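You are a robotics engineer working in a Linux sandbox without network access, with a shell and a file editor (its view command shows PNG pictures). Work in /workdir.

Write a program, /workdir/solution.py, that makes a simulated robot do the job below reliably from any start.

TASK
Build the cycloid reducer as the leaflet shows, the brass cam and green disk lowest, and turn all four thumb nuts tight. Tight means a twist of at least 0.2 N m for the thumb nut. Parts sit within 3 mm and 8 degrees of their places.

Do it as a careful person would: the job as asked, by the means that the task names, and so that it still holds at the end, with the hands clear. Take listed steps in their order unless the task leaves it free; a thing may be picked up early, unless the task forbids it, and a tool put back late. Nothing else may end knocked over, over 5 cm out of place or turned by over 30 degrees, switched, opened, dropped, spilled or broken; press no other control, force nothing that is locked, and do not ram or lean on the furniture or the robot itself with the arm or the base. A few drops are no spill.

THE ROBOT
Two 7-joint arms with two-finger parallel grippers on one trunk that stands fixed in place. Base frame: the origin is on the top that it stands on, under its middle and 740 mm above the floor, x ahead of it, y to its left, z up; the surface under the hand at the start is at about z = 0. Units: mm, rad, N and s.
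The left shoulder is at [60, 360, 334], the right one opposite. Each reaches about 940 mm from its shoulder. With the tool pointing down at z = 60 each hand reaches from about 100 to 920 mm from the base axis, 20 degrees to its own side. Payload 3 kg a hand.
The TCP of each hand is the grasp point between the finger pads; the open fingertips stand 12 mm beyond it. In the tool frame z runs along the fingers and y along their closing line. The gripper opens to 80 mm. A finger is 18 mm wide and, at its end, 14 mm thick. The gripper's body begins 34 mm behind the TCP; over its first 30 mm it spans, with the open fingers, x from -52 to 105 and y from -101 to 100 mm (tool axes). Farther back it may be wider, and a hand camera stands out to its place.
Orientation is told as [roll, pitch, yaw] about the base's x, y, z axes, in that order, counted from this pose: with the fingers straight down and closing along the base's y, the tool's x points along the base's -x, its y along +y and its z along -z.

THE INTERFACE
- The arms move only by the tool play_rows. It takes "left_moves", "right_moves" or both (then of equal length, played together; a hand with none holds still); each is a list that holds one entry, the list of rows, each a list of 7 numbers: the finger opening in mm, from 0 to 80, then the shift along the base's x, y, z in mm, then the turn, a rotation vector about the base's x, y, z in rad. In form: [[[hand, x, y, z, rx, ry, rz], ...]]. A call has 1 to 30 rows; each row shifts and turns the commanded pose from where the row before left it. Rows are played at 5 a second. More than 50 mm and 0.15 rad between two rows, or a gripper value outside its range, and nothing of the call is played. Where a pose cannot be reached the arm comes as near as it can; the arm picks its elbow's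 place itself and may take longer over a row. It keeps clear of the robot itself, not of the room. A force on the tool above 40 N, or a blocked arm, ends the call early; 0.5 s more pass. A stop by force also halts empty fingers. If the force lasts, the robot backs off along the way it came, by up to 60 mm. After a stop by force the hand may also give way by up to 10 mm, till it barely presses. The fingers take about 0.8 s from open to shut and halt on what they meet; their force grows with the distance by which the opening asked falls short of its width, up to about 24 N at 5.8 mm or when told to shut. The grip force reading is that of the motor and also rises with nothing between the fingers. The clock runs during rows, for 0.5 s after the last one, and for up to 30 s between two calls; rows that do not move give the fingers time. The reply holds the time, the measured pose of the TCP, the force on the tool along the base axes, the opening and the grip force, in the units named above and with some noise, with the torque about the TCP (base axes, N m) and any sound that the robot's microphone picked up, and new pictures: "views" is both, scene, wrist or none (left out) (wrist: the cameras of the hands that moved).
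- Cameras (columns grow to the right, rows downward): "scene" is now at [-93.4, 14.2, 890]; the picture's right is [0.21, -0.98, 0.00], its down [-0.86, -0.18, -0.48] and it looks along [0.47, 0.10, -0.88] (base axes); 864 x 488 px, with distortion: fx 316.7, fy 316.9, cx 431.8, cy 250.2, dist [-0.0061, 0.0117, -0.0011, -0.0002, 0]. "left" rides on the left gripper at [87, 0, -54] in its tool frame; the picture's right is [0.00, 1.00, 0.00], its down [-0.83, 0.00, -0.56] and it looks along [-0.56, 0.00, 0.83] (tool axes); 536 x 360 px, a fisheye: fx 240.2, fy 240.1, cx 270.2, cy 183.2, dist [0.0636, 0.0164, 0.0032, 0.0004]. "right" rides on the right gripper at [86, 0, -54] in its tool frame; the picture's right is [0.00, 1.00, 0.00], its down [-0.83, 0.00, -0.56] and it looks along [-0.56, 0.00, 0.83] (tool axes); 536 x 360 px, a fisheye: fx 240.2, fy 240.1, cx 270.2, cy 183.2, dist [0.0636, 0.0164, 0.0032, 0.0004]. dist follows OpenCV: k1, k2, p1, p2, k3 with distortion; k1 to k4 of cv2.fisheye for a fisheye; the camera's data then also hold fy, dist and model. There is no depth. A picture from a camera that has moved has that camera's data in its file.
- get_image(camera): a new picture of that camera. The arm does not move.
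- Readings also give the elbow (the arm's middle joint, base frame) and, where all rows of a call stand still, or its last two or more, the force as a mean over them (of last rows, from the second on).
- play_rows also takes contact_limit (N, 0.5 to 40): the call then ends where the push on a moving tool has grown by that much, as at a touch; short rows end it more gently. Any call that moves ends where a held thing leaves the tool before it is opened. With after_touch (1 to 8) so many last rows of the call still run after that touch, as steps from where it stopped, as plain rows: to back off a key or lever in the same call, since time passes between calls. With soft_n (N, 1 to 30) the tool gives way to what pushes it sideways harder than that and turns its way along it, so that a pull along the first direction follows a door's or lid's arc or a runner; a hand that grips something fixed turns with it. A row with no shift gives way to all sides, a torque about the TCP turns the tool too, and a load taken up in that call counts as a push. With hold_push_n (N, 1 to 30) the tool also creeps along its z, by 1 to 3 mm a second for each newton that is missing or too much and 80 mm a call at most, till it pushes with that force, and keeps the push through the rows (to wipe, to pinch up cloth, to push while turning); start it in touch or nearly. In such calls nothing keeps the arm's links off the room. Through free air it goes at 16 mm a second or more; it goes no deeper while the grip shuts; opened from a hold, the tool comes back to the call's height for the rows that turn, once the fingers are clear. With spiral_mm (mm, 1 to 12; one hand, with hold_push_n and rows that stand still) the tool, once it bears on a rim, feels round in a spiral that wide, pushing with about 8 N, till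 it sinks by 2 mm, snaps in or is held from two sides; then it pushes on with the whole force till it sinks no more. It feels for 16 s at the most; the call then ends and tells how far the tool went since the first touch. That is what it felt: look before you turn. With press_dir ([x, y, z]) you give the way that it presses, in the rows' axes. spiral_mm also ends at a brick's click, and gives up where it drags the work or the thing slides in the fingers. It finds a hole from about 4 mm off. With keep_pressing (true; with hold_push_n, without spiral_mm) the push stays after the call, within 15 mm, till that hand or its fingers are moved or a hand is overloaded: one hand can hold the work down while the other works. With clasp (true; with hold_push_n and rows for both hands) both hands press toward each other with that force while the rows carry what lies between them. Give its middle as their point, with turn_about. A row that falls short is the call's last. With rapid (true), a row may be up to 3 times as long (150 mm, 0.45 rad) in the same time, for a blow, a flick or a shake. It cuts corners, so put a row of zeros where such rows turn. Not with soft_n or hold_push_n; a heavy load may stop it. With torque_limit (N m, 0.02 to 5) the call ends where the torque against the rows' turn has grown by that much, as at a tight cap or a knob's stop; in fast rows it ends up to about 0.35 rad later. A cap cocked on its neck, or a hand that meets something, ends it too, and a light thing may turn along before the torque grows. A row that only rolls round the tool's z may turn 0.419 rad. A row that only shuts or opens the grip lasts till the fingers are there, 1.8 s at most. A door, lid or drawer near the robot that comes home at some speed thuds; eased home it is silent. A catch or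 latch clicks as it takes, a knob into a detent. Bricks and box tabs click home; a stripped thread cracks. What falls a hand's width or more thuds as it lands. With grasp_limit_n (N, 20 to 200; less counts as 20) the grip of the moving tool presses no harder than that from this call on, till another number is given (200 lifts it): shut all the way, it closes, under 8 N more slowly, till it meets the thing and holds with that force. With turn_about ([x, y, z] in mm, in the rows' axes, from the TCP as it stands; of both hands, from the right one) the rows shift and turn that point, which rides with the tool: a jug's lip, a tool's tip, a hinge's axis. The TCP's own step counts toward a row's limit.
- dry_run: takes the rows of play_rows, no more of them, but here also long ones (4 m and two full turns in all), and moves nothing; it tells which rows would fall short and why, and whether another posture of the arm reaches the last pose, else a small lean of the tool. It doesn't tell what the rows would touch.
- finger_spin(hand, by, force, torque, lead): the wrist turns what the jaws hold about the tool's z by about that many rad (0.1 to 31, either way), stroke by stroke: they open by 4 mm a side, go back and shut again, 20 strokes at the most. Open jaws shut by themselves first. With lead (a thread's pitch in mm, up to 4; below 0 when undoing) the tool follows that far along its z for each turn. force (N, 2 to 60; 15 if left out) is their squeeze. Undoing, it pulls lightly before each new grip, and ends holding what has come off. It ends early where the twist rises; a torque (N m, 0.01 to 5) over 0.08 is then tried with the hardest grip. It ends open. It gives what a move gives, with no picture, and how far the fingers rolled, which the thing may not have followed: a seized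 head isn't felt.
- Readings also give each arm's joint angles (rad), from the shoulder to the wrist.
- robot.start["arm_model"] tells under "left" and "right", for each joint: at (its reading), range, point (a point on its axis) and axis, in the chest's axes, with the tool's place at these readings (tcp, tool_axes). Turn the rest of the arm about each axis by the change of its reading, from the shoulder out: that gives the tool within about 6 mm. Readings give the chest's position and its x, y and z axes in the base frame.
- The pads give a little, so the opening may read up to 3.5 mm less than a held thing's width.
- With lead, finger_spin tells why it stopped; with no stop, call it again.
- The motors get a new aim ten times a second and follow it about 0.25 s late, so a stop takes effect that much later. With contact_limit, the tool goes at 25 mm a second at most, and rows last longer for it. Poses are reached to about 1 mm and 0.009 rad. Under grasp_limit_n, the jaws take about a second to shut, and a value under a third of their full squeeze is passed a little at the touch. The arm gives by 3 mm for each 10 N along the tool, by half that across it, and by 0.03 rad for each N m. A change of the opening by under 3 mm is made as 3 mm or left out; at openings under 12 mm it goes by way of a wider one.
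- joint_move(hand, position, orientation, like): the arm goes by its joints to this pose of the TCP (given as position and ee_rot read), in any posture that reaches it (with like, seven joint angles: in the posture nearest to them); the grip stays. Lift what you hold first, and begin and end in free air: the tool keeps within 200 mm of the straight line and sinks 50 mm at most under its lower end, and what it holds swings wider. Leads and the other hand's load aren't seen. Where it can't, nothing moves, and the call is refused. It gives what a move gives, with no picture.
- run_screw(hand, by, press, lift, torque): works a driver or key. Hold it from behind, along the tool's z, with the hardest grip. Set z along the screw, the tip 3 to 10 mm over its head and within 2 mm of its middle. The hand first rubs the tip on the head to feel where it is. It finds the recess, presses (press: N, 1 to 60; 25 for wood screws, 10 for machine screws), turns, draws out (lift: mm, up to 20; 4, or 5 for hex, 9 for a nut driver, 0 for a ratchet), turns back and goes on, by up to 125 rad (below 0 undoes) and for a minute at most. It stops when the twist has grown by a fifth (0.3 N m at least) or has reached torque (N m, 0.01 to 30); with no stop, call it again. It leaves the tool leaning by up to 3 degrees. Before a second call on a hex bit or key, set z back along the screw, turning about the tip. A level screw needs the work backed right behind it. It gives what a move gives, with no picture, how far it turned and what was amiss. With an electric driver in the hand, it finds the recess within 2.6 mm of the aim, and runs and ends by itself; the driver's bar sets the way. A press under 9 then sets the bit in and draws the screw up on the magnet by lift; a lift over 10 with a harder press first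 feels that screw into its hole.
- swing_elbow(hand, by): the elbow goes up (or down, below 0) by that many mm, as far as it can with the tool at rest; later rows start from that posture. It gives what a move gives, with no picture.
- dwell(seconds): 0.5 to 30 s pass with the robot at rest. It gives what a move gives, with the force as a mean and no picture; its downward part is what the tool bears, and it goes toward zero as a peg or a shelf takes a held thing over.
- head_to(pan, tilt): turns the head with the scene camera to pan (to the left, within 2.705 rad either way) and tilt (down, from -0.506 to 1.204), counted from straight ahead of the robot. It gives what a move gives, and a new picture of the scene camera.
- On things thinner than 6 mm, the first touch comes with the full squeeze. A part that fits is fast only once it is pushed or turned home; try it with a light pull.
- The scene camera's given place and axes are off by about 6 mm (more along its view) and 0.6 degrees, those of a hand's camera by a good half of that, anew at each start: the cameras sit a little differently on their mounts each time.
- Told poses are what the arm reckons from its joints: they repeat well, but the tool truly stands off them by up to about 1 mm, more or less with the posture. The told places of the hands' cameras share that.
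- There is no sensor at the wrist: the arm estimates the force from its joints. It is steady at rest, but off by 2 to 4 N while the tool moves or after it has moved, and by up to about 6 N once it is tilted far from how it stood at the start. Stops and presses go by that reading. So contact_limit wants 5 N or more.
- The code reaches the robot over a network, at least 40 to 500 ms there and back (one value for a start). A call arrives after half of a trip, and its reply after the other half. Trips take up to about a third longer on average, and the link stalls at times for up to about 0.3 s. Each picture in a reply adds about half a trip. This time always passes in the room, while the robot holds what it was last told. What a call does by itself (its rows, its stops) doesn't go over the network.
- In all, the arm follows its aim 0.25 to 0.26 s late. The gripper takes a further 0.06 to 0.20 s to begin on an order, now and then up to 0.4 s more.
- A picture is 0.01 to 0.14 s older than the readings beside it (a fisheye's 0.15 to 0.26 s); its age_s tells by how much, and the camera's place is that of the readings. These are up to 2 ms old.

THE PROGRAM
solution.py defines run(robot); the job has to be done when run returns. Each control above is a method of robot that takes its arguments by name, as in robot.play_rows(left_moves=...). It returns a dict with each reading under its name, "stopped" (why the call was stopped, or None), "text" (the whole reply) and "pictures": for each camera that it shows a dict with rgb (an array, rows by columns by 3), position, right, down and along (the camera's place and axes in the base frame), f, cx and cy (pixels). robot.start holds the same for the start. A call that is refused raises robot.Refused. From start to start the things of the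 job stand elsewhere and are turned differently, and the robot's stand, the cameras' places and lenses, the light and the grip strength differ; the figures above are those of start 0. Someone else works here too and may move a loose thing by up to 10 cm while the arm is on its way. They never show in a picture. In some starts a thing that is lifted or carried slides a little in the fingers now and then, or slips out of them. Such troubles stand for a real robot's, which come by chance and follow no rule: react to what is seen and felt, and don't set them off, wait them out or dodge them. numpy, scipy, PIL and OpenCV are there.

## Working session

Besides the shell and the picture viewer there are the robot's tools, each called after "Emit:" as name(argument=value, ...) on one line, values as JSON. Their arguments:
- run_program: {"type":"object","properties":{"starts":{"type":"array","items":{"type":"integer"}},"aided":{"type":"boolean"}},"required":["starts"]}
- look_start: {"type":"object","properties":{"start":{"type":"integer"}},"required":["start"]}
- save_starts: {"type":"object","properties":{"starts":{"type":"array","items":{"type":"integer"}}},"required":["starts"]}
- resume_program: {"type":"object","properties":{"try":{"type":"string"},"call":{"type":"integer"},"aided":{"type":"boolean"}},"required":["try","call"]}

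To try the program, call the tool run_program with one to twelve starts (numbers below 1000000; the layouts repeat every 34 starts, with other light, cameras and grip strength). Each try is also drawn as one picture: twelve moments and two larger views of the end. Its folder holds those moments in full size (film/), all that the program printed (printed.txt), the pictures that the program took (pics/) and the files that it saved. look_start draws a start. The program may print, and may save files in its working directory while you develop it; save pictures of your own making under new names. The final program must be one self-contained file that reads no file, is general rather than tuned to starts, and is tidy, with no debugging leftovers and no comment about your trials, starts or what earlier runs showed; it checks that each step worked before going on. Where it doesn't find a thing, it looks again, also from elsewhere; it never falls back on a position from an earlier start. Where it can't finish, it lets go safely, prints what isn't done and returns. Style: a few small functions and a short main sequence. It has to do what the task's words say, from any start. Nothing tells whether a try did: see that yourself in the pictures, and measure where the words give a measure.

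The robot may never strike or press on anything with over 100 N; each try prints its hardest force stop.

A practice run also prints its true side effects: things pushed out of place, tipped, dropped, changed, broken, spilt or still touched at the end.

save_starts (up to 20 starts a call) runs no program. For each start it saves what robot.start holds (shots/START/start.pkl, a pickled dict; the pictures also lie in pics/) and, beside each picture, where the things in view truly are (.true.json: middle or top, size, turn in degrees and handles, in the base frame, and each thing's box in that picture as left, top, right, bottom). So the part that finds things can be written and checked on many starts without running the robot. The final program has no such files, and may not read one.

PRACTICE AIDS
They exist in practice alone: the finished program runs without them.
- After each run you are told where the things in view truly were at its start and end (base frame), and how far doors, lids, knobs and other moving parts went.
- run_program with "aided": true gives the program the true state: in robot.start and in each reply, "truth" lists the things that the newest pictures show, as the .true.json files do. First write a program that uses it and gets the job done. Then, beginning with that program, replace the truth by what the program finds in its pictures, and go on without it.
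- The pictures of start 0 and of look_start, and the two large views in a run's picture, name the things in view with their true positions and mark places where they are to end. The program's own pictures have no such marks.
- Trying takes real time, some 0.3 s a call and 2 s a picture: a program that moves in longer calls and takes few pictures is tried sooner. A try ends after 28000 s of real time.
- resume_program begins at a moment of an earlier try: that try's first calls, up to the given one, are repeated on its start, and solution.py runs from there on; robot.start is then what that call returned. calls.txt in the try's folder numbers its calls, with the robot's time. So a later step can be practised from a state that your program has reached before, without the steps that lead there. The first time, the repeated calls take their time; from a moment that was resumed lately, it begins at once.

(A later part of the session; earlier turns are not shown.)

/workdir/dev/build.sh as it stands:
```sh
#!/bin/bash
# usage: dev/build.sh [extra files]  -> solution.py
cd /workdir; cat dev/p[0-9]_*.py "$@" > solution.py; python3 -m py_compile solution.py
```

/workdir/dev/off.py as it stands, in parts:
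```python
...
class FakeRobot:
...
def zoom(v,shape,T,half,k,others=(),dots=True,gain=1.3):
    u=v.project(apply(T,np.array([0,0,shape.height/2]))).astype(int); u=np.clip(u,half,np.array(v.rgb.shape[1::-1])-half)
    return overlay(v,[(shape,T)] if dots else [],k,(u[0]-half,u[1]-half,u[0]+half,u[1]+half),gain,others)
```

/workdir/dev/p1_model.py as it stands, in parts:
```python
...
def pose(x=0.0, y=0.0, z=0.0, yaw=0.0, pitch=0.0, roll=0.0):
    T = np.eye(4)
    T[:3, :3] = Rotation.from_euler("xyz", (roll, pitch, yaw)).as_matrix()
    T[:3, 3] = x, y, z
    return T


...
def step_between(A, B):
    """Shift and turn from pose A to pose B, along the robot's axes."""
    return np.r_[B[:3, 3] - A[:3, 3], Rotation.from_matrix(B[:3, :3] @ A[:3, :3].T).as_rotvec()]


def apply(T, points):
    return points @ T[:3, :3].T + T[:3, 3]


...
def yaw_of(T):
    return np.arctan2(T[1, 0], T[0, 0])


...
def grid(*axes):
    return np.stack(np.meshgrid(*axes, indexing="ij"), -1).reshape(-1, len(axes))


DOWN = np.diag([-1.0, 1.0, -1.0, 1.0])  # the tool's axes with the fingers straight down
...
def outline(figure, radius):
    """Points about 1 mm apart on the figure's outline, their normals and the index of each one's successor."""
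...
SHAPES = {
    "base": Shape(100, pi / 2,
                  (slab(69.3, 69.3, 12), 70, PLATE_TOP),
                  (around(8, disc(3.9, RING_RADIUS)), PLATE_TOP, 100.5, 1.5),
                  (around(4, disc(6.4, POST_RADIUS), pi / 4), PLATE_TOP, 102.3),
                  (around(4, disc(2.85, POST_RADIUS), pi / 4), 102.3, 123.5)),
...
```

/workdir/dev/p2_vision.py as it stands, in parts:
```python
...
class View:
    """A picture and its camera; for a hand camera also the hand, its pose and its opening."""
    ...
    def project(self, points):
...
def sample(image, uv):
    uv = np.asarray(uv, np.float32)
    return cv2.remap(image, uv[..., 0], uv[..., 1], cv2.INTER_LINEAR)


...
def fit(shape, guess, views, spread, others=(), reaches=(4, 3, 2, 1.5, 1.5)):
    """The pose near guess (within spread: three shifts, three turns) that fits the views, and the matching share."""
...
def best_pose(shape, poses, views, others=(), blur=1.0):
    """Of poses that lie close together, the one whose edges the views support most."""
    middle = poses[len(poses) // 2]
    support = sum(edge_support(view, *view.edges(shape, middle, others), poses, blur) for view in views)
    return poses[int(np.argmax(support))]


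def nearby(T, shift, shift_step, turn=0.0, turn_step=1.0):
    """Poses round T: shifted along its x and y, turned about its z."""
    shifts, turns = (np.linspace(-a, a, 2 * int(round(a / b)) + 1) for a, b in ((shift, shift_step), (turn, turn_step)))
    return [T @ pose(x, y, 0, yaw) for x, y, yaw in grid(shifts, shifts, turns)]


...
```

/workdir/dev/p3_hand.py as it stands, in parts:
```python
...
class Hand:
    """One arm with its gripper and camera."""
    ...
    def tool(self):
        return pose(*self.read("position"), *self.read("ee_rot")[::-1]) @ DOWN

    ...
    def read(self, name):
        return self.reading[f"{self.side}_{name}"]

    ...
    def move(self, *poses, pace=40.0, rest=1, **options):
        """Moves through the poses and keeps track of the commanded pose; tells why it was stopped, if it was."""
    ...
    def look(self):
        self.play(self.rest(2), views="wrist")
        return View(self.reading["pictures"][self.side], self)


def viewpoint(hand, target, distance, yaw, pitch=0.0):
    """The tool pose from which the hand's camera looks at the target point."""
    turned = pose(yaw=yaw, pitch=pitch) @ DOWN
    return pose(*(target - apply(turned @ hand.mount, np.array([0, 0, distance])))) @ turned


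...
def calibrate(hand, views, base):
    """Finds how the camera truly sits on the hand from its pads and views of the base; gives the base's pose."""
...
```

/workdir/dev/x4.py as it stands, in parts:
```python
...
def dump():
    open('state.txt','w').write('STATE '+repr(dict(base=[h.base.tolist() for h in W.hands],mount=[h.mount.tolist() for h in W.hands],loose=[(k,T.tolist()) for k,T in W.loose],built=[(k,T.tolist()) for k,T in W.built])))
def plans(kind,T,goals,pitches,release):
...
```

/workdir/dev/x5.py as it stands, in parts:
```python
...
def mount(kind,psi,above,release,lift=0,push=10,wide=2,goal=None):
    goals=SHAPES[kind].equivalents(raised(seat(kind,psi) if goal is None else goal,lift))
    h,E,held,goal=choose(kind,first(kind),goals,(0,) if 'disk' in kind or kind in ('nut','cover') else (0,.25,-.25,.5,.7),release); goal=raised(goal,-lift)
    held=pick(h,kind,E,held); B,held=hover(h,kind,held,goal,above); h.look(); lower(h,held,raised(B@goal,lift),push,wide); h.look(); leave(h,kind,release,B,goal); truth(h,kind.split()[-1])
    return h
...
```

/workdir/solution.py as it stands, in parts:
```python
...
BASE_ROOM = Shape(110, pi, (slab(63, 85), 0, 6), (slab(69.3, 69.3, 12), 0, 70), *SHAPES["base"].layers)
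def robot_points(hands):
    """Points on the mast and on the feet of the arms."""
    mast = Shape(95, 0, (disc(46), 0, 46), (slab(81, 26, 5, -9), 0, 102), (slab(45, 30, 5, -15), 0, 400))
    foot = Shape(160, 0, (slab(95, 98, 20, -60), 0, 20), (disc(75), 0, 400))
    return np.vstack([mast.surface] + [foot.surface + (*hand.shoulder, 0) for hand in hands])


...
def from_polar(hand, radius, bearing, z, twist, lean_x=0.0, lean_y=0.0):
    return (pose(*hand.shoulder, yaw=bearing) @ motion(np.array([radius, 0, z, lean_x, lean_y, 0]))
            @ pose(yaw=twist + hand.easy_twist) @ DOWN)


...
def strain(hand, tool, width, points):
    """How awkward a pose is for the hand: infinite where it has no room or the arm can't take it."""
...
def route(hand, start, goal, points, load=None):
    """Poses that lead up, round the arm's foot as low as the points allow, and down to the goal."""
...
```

View /workdir/pics/s0.png

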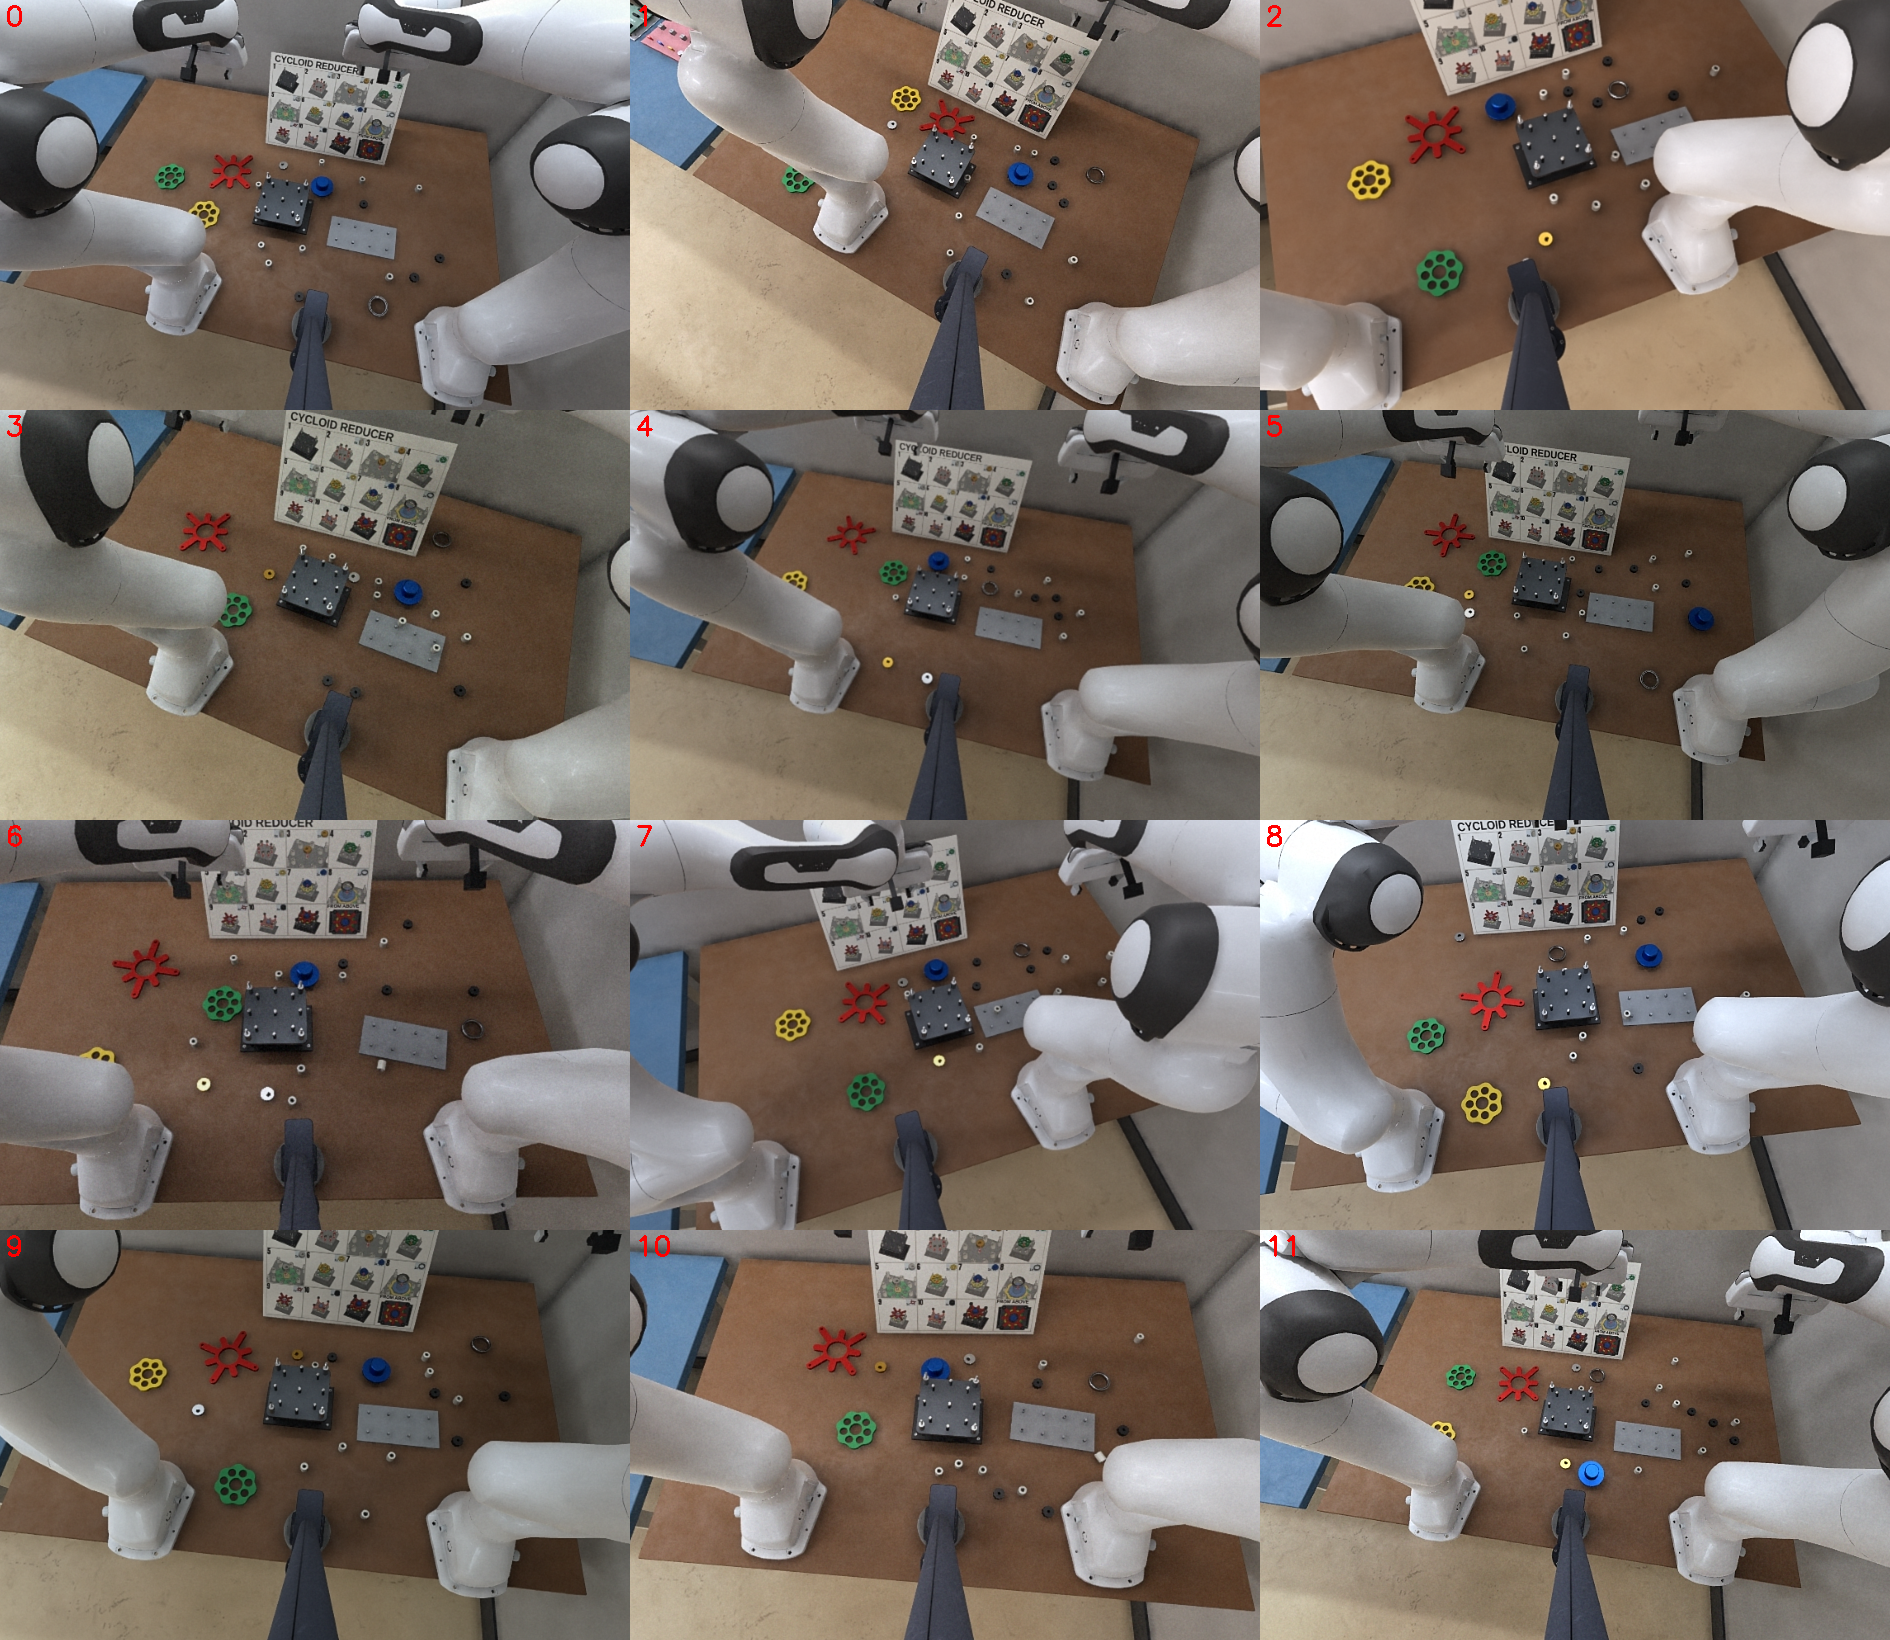

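View /workdir/pics/s1.png

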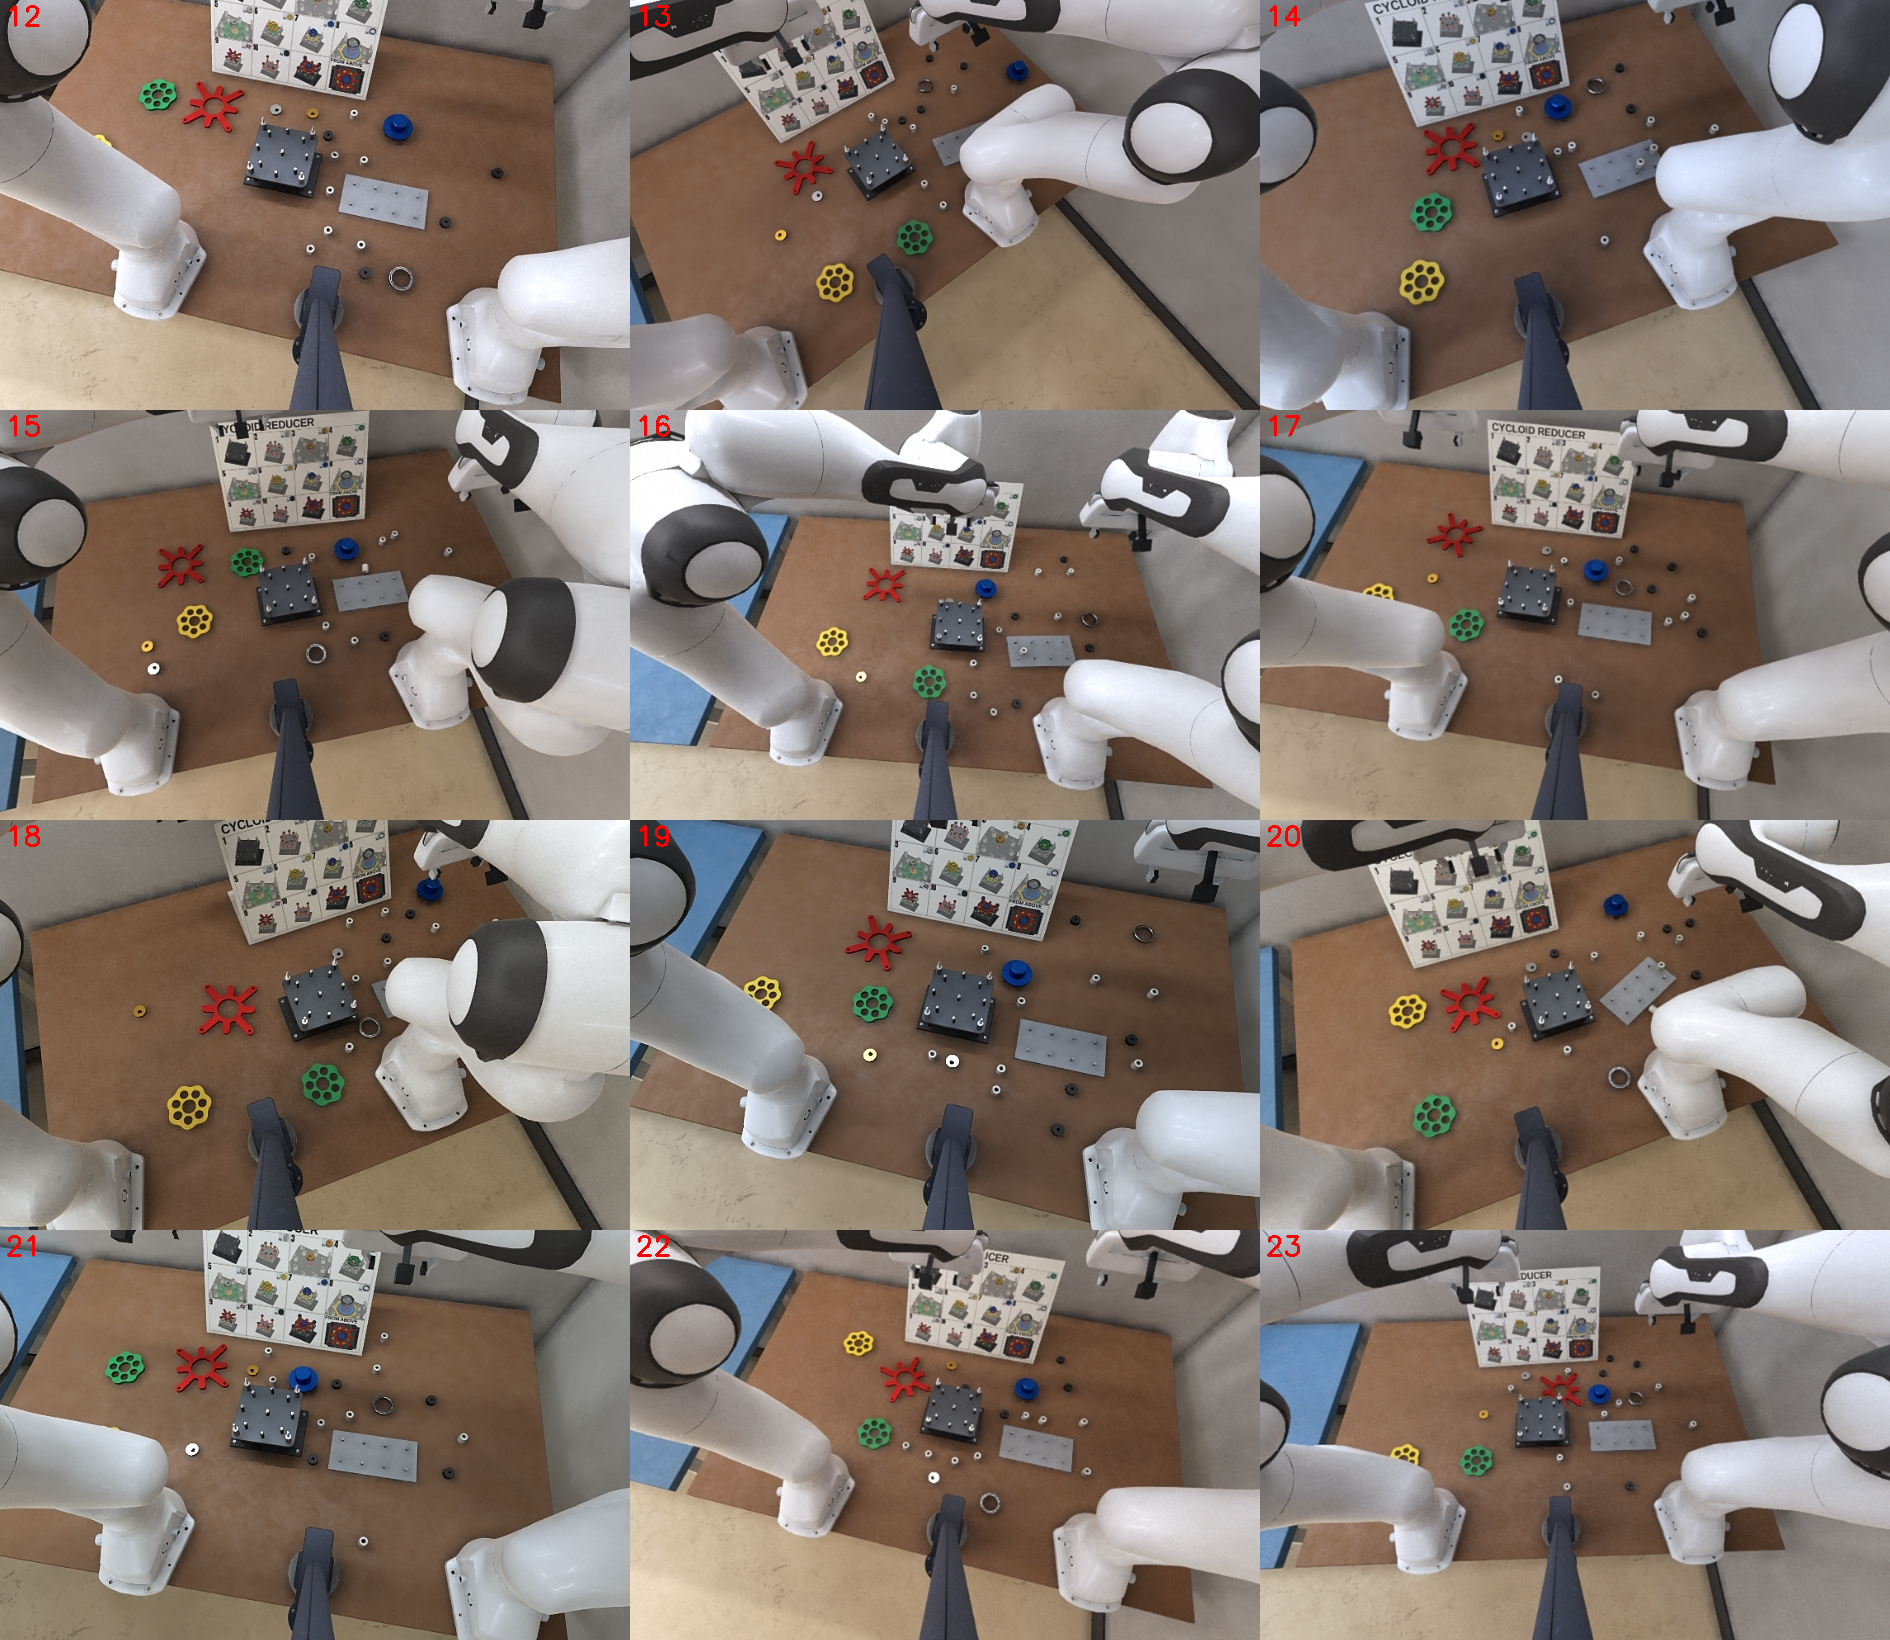

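```bash
cd /workdir/dev; cat > t_base.py <<'EOF'
from off import *
def top_view(view, xs, ys, z):
    coarse = grid(np.linspace(xs[0], xs[-1], len(xs)//4), np.linspace(ys[0], ys[-1], len(ys)//4), [z])
    uv=view.project(grid(xs,ys,[z])).reshape(len(xs),len(ys),2)
    return sample(view.tones,uv)
def field(im,blur):
    dx,dy=(cv2.Sobel(im,cv2.CV_32F,*d,scale=.125) for d in ((0,1),(1,0)))
    t=cv2.GaussianBlur(np.dstack([(dx*dx-dy*dy).sum(2),(2*dx*dy).sum(2),(dx*dx+dy*dy).sum(2)]),(0,0),blur)
    return t[...,:2]/(t[...,2:]+.15)
def kernel(fig,radius,yaw,cell):
    xy,n,_=outline(fig,radius); R=pose(yaw=yaw)[:2,:2]; xy=xy@R.T; n=n@R.T
    h=int(radius/cell)+2; K=np.zeros((2*h+1,2*h+1,2),np.float32); ij=np.round(xy/cell).astype(int)+h
    np.add.at(K,(ij[:,0],ij[:,1]),np.c_[n[:,0]**2-n[:,1]**2,2*n[:,0]*n[:,1]]/len(xy)); return K
xs,ys=np.arange(150,600,3.),np.arange(-450,450,3.)
out={}
ims=[]
for n in range(34):
    v=View(FakeRobot(n).start['pictures']['scene'])
    F=field(top_view(v,xs,ys,78),1)
    best=[]
    for yaw in np.arange(-pi/4,pi/4,.04):
        K=kernel(SHAPES['base'].layers[0].figure,100,yaw,3)
        s=sum(cv2.filter2D(F[...,k],-1,K[...,k],borderType=cv2.BORDER_CONSTANT) for k in (0,1))
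        i,j=np.unravel_index(s.argmax(),s.shape); best.append((s[i,j],xs[i],ys[j],yaw))
    s,x,y,yaw=max(best); T,q=fit(SHAPES['base'],pose(x,y,0,yaw),[v],(5,5,.1,.001,.001,.05),reaches=(2,1.5,1.5))
    print(n,round(s,2),T[:2,3],round(np.degrees(yaw_of(T)),1),round(q,2)); out[n]=(*T[:2,3].round().tolist(),round(float(yaw_of(T)),2))
    ims.append(zoom(v,SHAPES['base'],T,55,2))
ims+=[0*ims[0]]*2
cv2.imwrite('../pics/a.png',np.vstack([np.hstack(ims[i:i+9]) for i in range(0,36,9)]))
print(out)
EOF
time python3 t_base.py
```

```text
0 0.57 [298.08 156.01] 0.3 0.76
1 0.57 [258.73 198.47] -0.5 0.86
2 0.61 [ 322.69 -155.04] 0.5 0.52
3 0.56 [305.19 147.24] -1.1 0.7
4 0.61 [302.09 109.96] 1.1 0.77
5 0.59 [316.63 145.88] -0.4 0.88
6 0.64 [301.27  55.57] 0.7 0.68
7 0.6 [ 301.51 -161.33] 0.5 0.64
8 0.66 [304.89 -56.34] 0.6 0.82
9 0.58 [307.19  54.79] 0.4 0.77
10 0.65 [268.46  -3.53] -0.3 0.79
11 0.61 [304.32  49.96] 0.3 0.75
12 0.68 [313.16 149.5 ] -0.6 0.75
13 0.61 [ 319.28 -152.79] 0.5 0.85
14 0.65 [311.14 -50.95] 0.8 0.63
15 0.59 [317.01 -53.01] 0.8 0.73
16 0.64 [308.04 -50.5 ] 0.2 0.85
17 0.62 [321.42 167.42] -0.2 0.87
18 0.58 [ 262.   -201.14] -1.5 0.61
19 0.65 [322.02  51.03] -0.9 0.71
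20 0.61 [ 297.38 -149.6 ] 0.9 0.63
21 0.64 [309.97 156.06] -0.2 0.84
22 0.62 [314.58  53.76] 0.8 0.74
23 0.64 [317.05  45.  ] 0.2 0.85
24 0.63 [316.85 145.29] -0.9 0.88
25 0.63 [322.54  44.96] -1.1 0.68
26 0.63 [ 307.52 -166.91] 0.3 0.71
27 0.65 [320.75  96.11] -0.9 0.81
28 0.57 [313.28 162.21] -0.0 0.88
29 0.58 [317.52 152.68] -0.5 0.87
30 0.62 [319.29  44.69] 0.2 0.83
31 0.55 [ 323.42 -151.78] 0.9 0.81
32 0.63 [313.69  56.15] 0.4 0.8
33 0.6 [261.52 -98.82] 0.8 0.64
{0: (298.0, 156.0, 0.01), 1: (259.0, 198.0, -0.01), 2: (323.0, -155.0, 0.01), 3: (305.0, 147.0, -0.02), 4: (302.0, 110.0, 0.02), 5: (317.0, 146.0, -0.01), 6: (301.0, 56.0, 0.01), 7: (302.0, -161.0, 0.01), 8: (305.0, -56.0, 0.01), 9: (307.0, 55.0, 0.01), 10: (268.0, -4.0, -0.01), 11: (304.0, 50.0, 0.01), 12: (313.0, 149.0, -0.01), 13: (319.0, -153.0, 0.01), 14: (311.0, -51.0, 0.01), 15: (317.0, -53.0, 0.01), 16: (308.0, -50.0, 0.0), 17: (321.0, 167.0, -0.0), 18: (262.0, -201.0, -0.03), 19: (322.0, 51.0, -0.02), 20: (297.0, -150.0, 0.01), 21: (310.0, 156.0, -0.0), 22: (315.0, 54.0, 0.01), 23: (317.0, 45.0, 0.0), 24: (317.0, 145.0, -0.02), 25: (323.0, 45.0, -0.02), 26: (308.0, -167.0, 0.01), 27: (321.0, 96.0, -0.02), 28: (313.0, 162.0, -0.0), 29: (318.0, 153.0, -0.01), 30: (319.0, 45.0, 0.0), 31: (323.0, -152.0, 0.02), 32: (314.0, 56.0, 0.01), 33: (262.0, -99.0, 0.01)}
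real	0m11.227s
user	0m10.304s
sys	0m0.380s
```

View /workdir/pics/a.png

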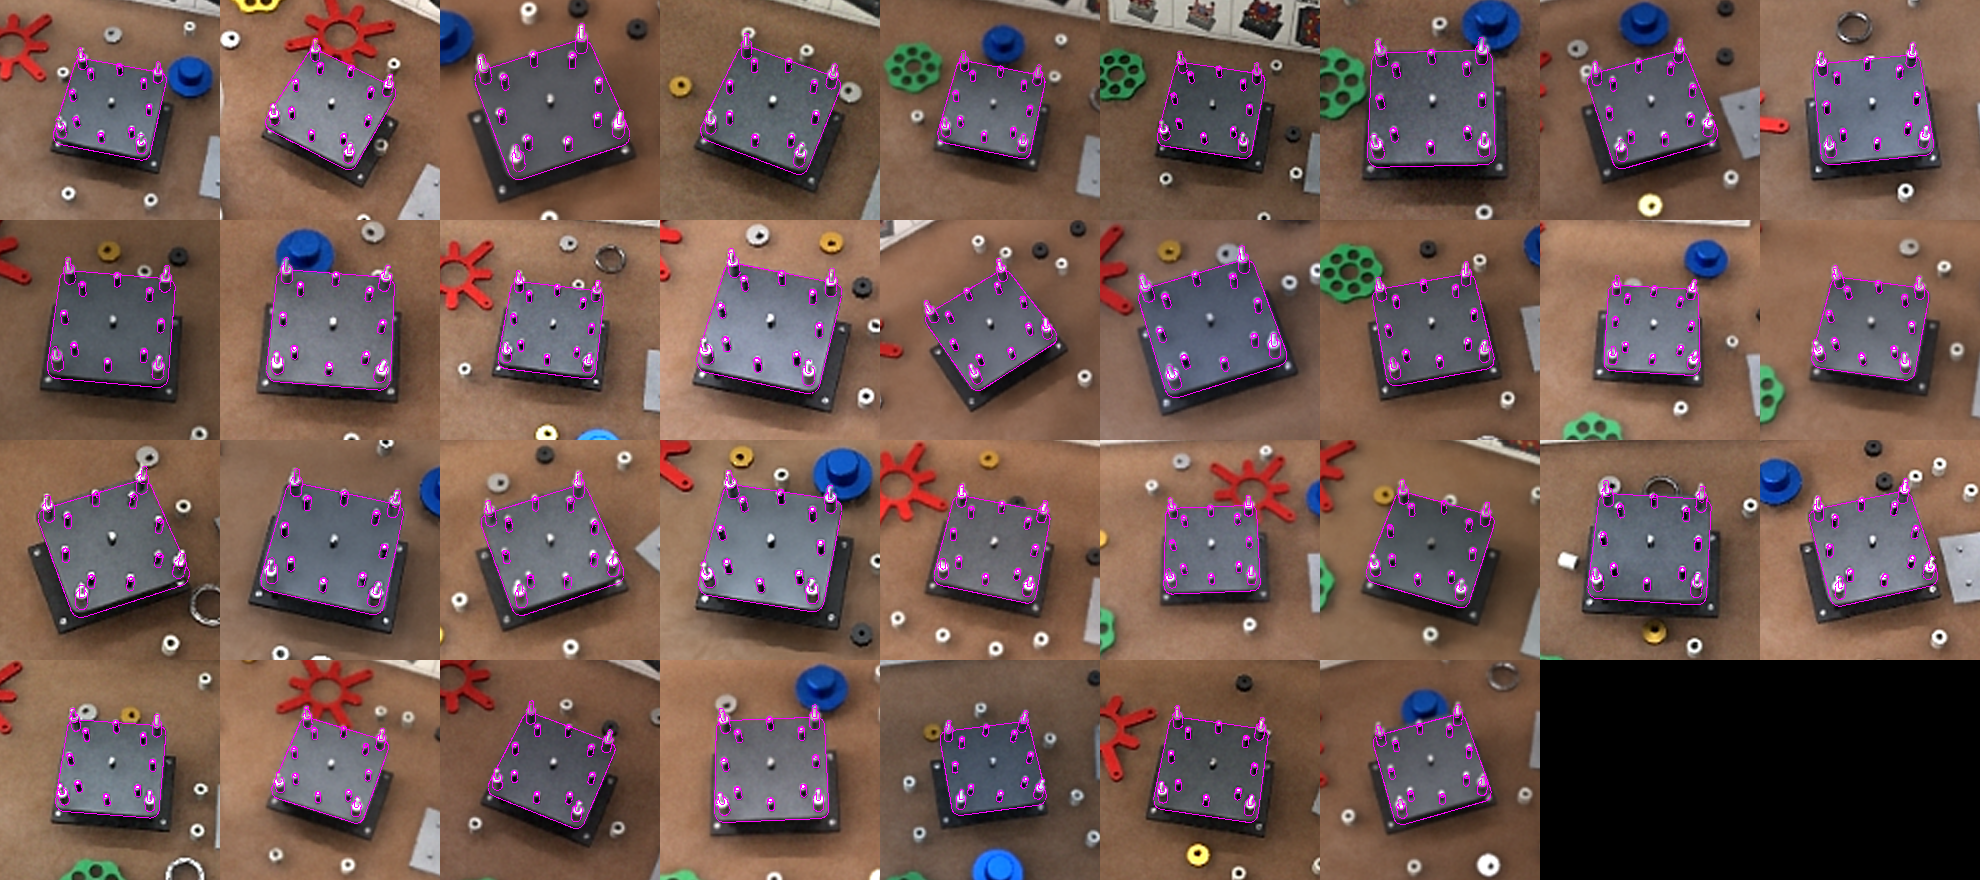

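```bash
cd /workdir/dev
cat > x7.py <<'EOF'

np.set_printoptions(precision=2,suppress=True,linewidth=170)
S6=(1,1,1,57.3,57.3,57.3)
def top_view(view, xs, ys, z):
    uv=view.project(grid(xs,ys,[z])).reshape(len(xs),len(ys),2)
    return sample(view.tones,uv)
def field(im,blur):
    dx,dy=(cv2.Sobel(im,cv2.CV_32F,*d,scale=.125) for d in ((0,1),(1,0)))
    t=cv2.GaussianBlur(np.dstack([(dx*dx-dy*dy).sum(2),(2*dx*dy).sum(2),(dx*dx+dy*dy).sum(2)]),(0,0),blur)
    return t[...,:2]/(t[...,2:]+.15)
def kernel(fig,radius,yaw,cell):
    xy,n,_=outline(fig,radius); R=pose(yaw=yaw)[:2,:2]; xy=xy@R.T; n=n@R.T
    h=int(radius/cell)+2; K=np.zeros((2*h+1,2*h+1,2),np.float32); ij=np.round(xy/cell).astype(int)+h
    np.add.at(K,(ij[:,0],ij[:,1]),np.c_[n[:,0]**2-n[:,1]**2,2*n[:,0]*n[:,1]]/len(xy)); return K
def go(h,T,pts):
    r=h.move(*route(h,h.goal,T,pts),pace=49); e=step_between(T,h.tool)
    if r or norm(e[:3])>3: print('TRAVEL',h.side,T[:3,3],e,r)
def park(h,pts): go(h,pose(480,h.shoulder[1],430)@DOWN,pts)
def run(robot):
    hands=[Hand(robot,'left'),Hand(robot,'right')]; pts=robot_points(hands)
    print('start',[h.tool[:3,3] for h in hands])
    v=View(robot.start['pictures']['scene']); xs,ys=np.arange(150,600,3.),np.arange(-450,450,3.)
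    F=field(top_view(v,xs,ys,78),1); K=kernel(SHAPES['base'].layers[0].figure,100,0,3)
    s=sum(cv2.filter2D(F[...,k],-1,K[...,k],borderType=cv2.BORDER_CONSTANT) for k in (0,1))
    i,j=np.unravel_index(s.argmax(),s.shape); B=pose(xs[i],ys[j]); pts=np.vstack([pts,apply(B,BASE_ROOM.surface)])
    for h in hands: park(h,pts)
    out={}
    for h,s in zip(hands,(1,-1)):
        views=[]
        for x,y,yaw,pitch in [(450,400,1.0,.1),(300,400,1.45,.15),(315,360,0,.59),(225,135,-.9,.59),(440,110,0,.4),(440,360,0,.35)]:
            go(h,pose(x,s*y,205,s*yaw,pitch)@DOWN,pts); views.append(h.look())
        B=best_pose(SHAPES['base'],nearby(B,24,3),views[2:],blur=1.5)
        target=B[:3,3]+(0,0,85); bearing=np.arctan2(*(B[:2,3]-h.shoulder)[::-1]); views=[]
        options=[(yaw,T) for yaw in bearing+h.easy_twist+np.linspace(-2.1,2.1,15) for T in [viewpoint(h,target,165,yaw,.1)] if strain(h,T,80,pts)<4]
        for k in np.linspace(0,len(options)-1,4).round().astype(int):
            go(h,options[k][1],pts); views.append(h.look())
        h.base=calibrate(h,views,B)
        T=min((viewpoint(h,h.base[:3,3]+(0,0,94),140,yaw,.59) for yaw in bearing+np.linspace(-1,1,5)),key=lambda T:strain(h,T,80,pts))
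        go(h,T,pts); h.look()
        park(h,pts)
    open('state.txt','w').write('STATE '+repr(dict(base=[h.base.tolist() for h in hands],mount=[h.mount.tolist() for h in hands])))
EOF
./build.sh dev/x7.py
```

```text
(no output)
```

Emit:
run_program(starts=[1,18], aided=true)

```text
start 1: the program crashed; ended at 38 s after 14 calls; force stops 0; side effects: none; picture: runs/029_start1/film.png
truly, at the start (base frame, mm): ring roller middle [396.0, 163.0, 11.0], turned 131.0 degrees; ring roller middle [40.0, -171.0, 11.0], turned 140.0 degrees; ring roller middle [435.0, -19.0, 11.0], turned -141.0 degrees; ring roller middle [49.0, 62.0, 11.0], turned 137.0 degrees; ring roller middle [425.0, 31.0, 11.0], turned 14.0 degrees; ring roller middle [263.0, 119.0, 19.0], turned -37.0 degrees; ring roller middle [152.0, 90.0, 11.0], turned -100.0 degrees; ring roller middle [191.0, -232.0, 11.0], turned 100.0 degrees; brass cam middle [260.0, 540.0, 5.0], turned -61.0 degrees; lobed disk middle [30.0, 558.0, 4.0], turned 3.0 degrees; steel cam middle [319.0, 411.0, 5.0], turned -14.0 degrees; lobed disk middle [423.0, 422.0, 4.0], turned -174.0 degrees; output flange middle [351.0, -10.0, 25.0], turned 75.0 degrees; ball bearing middle [460.0, -205.0, 6.0], turned 143.0 degrees; spider cover middle [410.0, 262.0, 4.0], turned 177.0 degrees; thumb nut middle [74.0, -93.0, 6.0], turned 20.0 degrees
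truly, at the end (base frame, mm): ring roller middle [396.0, 163.0, 11.0], turned 131.0 degrees; ring roller middle [40.0, -171.0, 11.0], turned 140.0 degrees; ring roller middle [435.0, -19.0, 11.0], turned -141.0 degrees; ring roller middle [49.0, 62.0, 11.0], turned 137.0 degrees; ring roller middle [425.0, 31.0, 11.0], turned 14.0 degrees; ring roller middle [263.0, 119.0, 19.0], turned -37.0 degrees; ring roller middle [152.0, 90.0, 11.0], turned -100.0 degrees; ring roller middle [191.0, -232.0, 11.0], turned 100.0 degrees; brass cam middle [260.0, 540.0, 5.0], turned -61.0 degrees; lobed disk middle [30.0, 558.0, 4.0], turned 3.0 degrees; steel cam middle [319.0, 411.0, 5.0], turned -14.0 degrees; lobed disk middle [423.0, 422.0, 4.0], turned -174.0 degrees; output flange middle [351.0, -10.0, 25.0], turned 75.0 degrees; ball bearing middle [460.0, -205.0, 6.0], turned 143.0 degrees; spider cover middle [410.0, 262.0, 4.0], turned 177.0 degrees; thumb nut middle [74.0, -93.0, 6.0], turned 20.0 degrees
start [array([503.7, 444.5, 295. ]), array([598.7,  -2.9, 332.2])]
Traceback (most recent call last):
  File "solution.py", line 652, in run
    go(h,options[k][1],pts); views.append(h.look())
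         ~~~~~~~^^^
IndexError: list index out of range

start 18: the program crashed; ended at 112 s after 38 calls; force stops 0; side effects: none; picture: runs/029_start18/film.png
truly, at the start (base frame, mm): ring roller middle [334.0, -738.0, 11.0], turned 133.0 degrees; ring roller middle [321.0, -412.0, 11.0], turned 50.0 degrees; ring roller middle [302.0, -316.0, 11.0], turned 158.0 degrees; ring roller middle [469.0, -474.0, 11.0], turned 16.0 degrees; ring roller middle [377.0, -580.0, 11.0], turned -107.0 degrees; ring roller middle [141.0, -232.0, 11.0], turned -75.0 degrees; ring roller middle [469.0, -368.0, 11.0], turned -163.0 degrees; ring roller middle [153.0, -508.0, 11.0], turned -111.0 degrees; brass cam middle [400.0, 211.0, 5.0], turned -1.0 degrees; lobed disk middle [82.0, -143.0, 4.0], turned -77.0 degrees; steel cam middle [392.0, -304.0, 5.0], turned -155.0 degrees; lobed disk middle [133.0, 150.0, 4.0], turned -146.0 degrees; output flange middle [492.0, -621.0, 25.0], turned -175.0 degrees; ball bearing middle [173.0, -298.0, 6.0], turned 119.0 degrees; spider cover middle [334.0, 7.0, 4.0], turned 159.0 degrees; thumb nut middle [443.0, -539.0, 6.0], turned -52.0 degrees
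truly, at the end (base frame, mm): ring roller middle [334.0, -738.0, 11.0], turned 133.0 degrees; ring roller middle [321.0, -412.0, 11.0], turned 50.0 degrees; ring roller middle [302.0, -316.0, 11.0], turned 158.0 degrees; ring roller middle [469.0, -474.0, 11.0], turned 16.0 degrees; ring roller middle [377.0, -580.0, 11.0], turned -107.0 degrees; ring roller middle [141.0, -232.0, 11.0], turned -75.0 degrees; ring roller middle [469.0, -368.0, 11.0], turned -163.0 degrees; ring roller middle [153.0, -508.0, 11.0], turned -111.0 degrees; brass cam middle [400.0, 211.0, 5.0], turned -1.0 degrees; lobed disk middle [82.0, -143.0, 4.0], turned -77.0 degrees; steel cam middle [392.0, -304.0, 5.0], turned -155.0 degrees; lobed disk middle [133.0, 150.0, 4.0], turned -146.0 degrees; output flange middle [492.0, -621.0, 25.0], turned -175.0 degrees; ball bearing middle [173.0, -298.0, 6.0], turned 119.0 degrees; spider cover middle [334.0, 7.0, 4.0], turned 159.0 degrees; thumb nut middle [443.0, -539.0, 6.0], turned -52.0 degrees
start [array([612. , -29.5, 343.6]), array([ 340. , -508.4,  294.8])]
  he [-2.12 -3.28  2.71 -0.26  0.19 -0.26] [ 86.94  -1.49 -49.78] [ 260.54 -199.55   -0.6     0.      0.      2.61] 3.455893601040487 0.9635416666666666
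Traceback (most recent call last):
  File "solution.py", line 652, in run
    go(h,options[k][1],pts); views.append(h.look())
         ~~~~~~~^^^
IndexError: list index out of range
```

```bash
cd /workdir/dev; python3 - <<'EOF'
s=open('x7.py').read()
a=s.index("        options=["); b=s.index("        h.base=calibrate")
s=s[:a]+'''        for twist in (-1.8,-.6,.6,1.8):
            T=min((vp(h,target,165,twist,lean) for lean in (0,.2,-.2,.4,.6)),key=lambda T:strain(h,T,80,pts)+3*np.arccos(-T[2,2].clip(-1,1))); print(np.round(strain(h,T,80,pts),1),end=' ')
            go(h,T,pts); views.append(h.look())
'''+s[b:]
s=s.replace("def park(","""def vp(h,target,distance,twist,lean):
    turned=from_polar(h,0,np.arctan2(*(target[:2]-h.shoulder)[::-1]),0,twist,0,lean); turned[:3,3]=0
    return pose(*(target - apply(turned @ h.mount, np.array([0, 0, distance])))) @ turned
def park(""").replace("    print('start',[h.tool[:3,3] for h in hands])\n","")
open('x7.py','w').write(s)
EOF
./build.sh dev/x7.py
```

```text
(no output)
```

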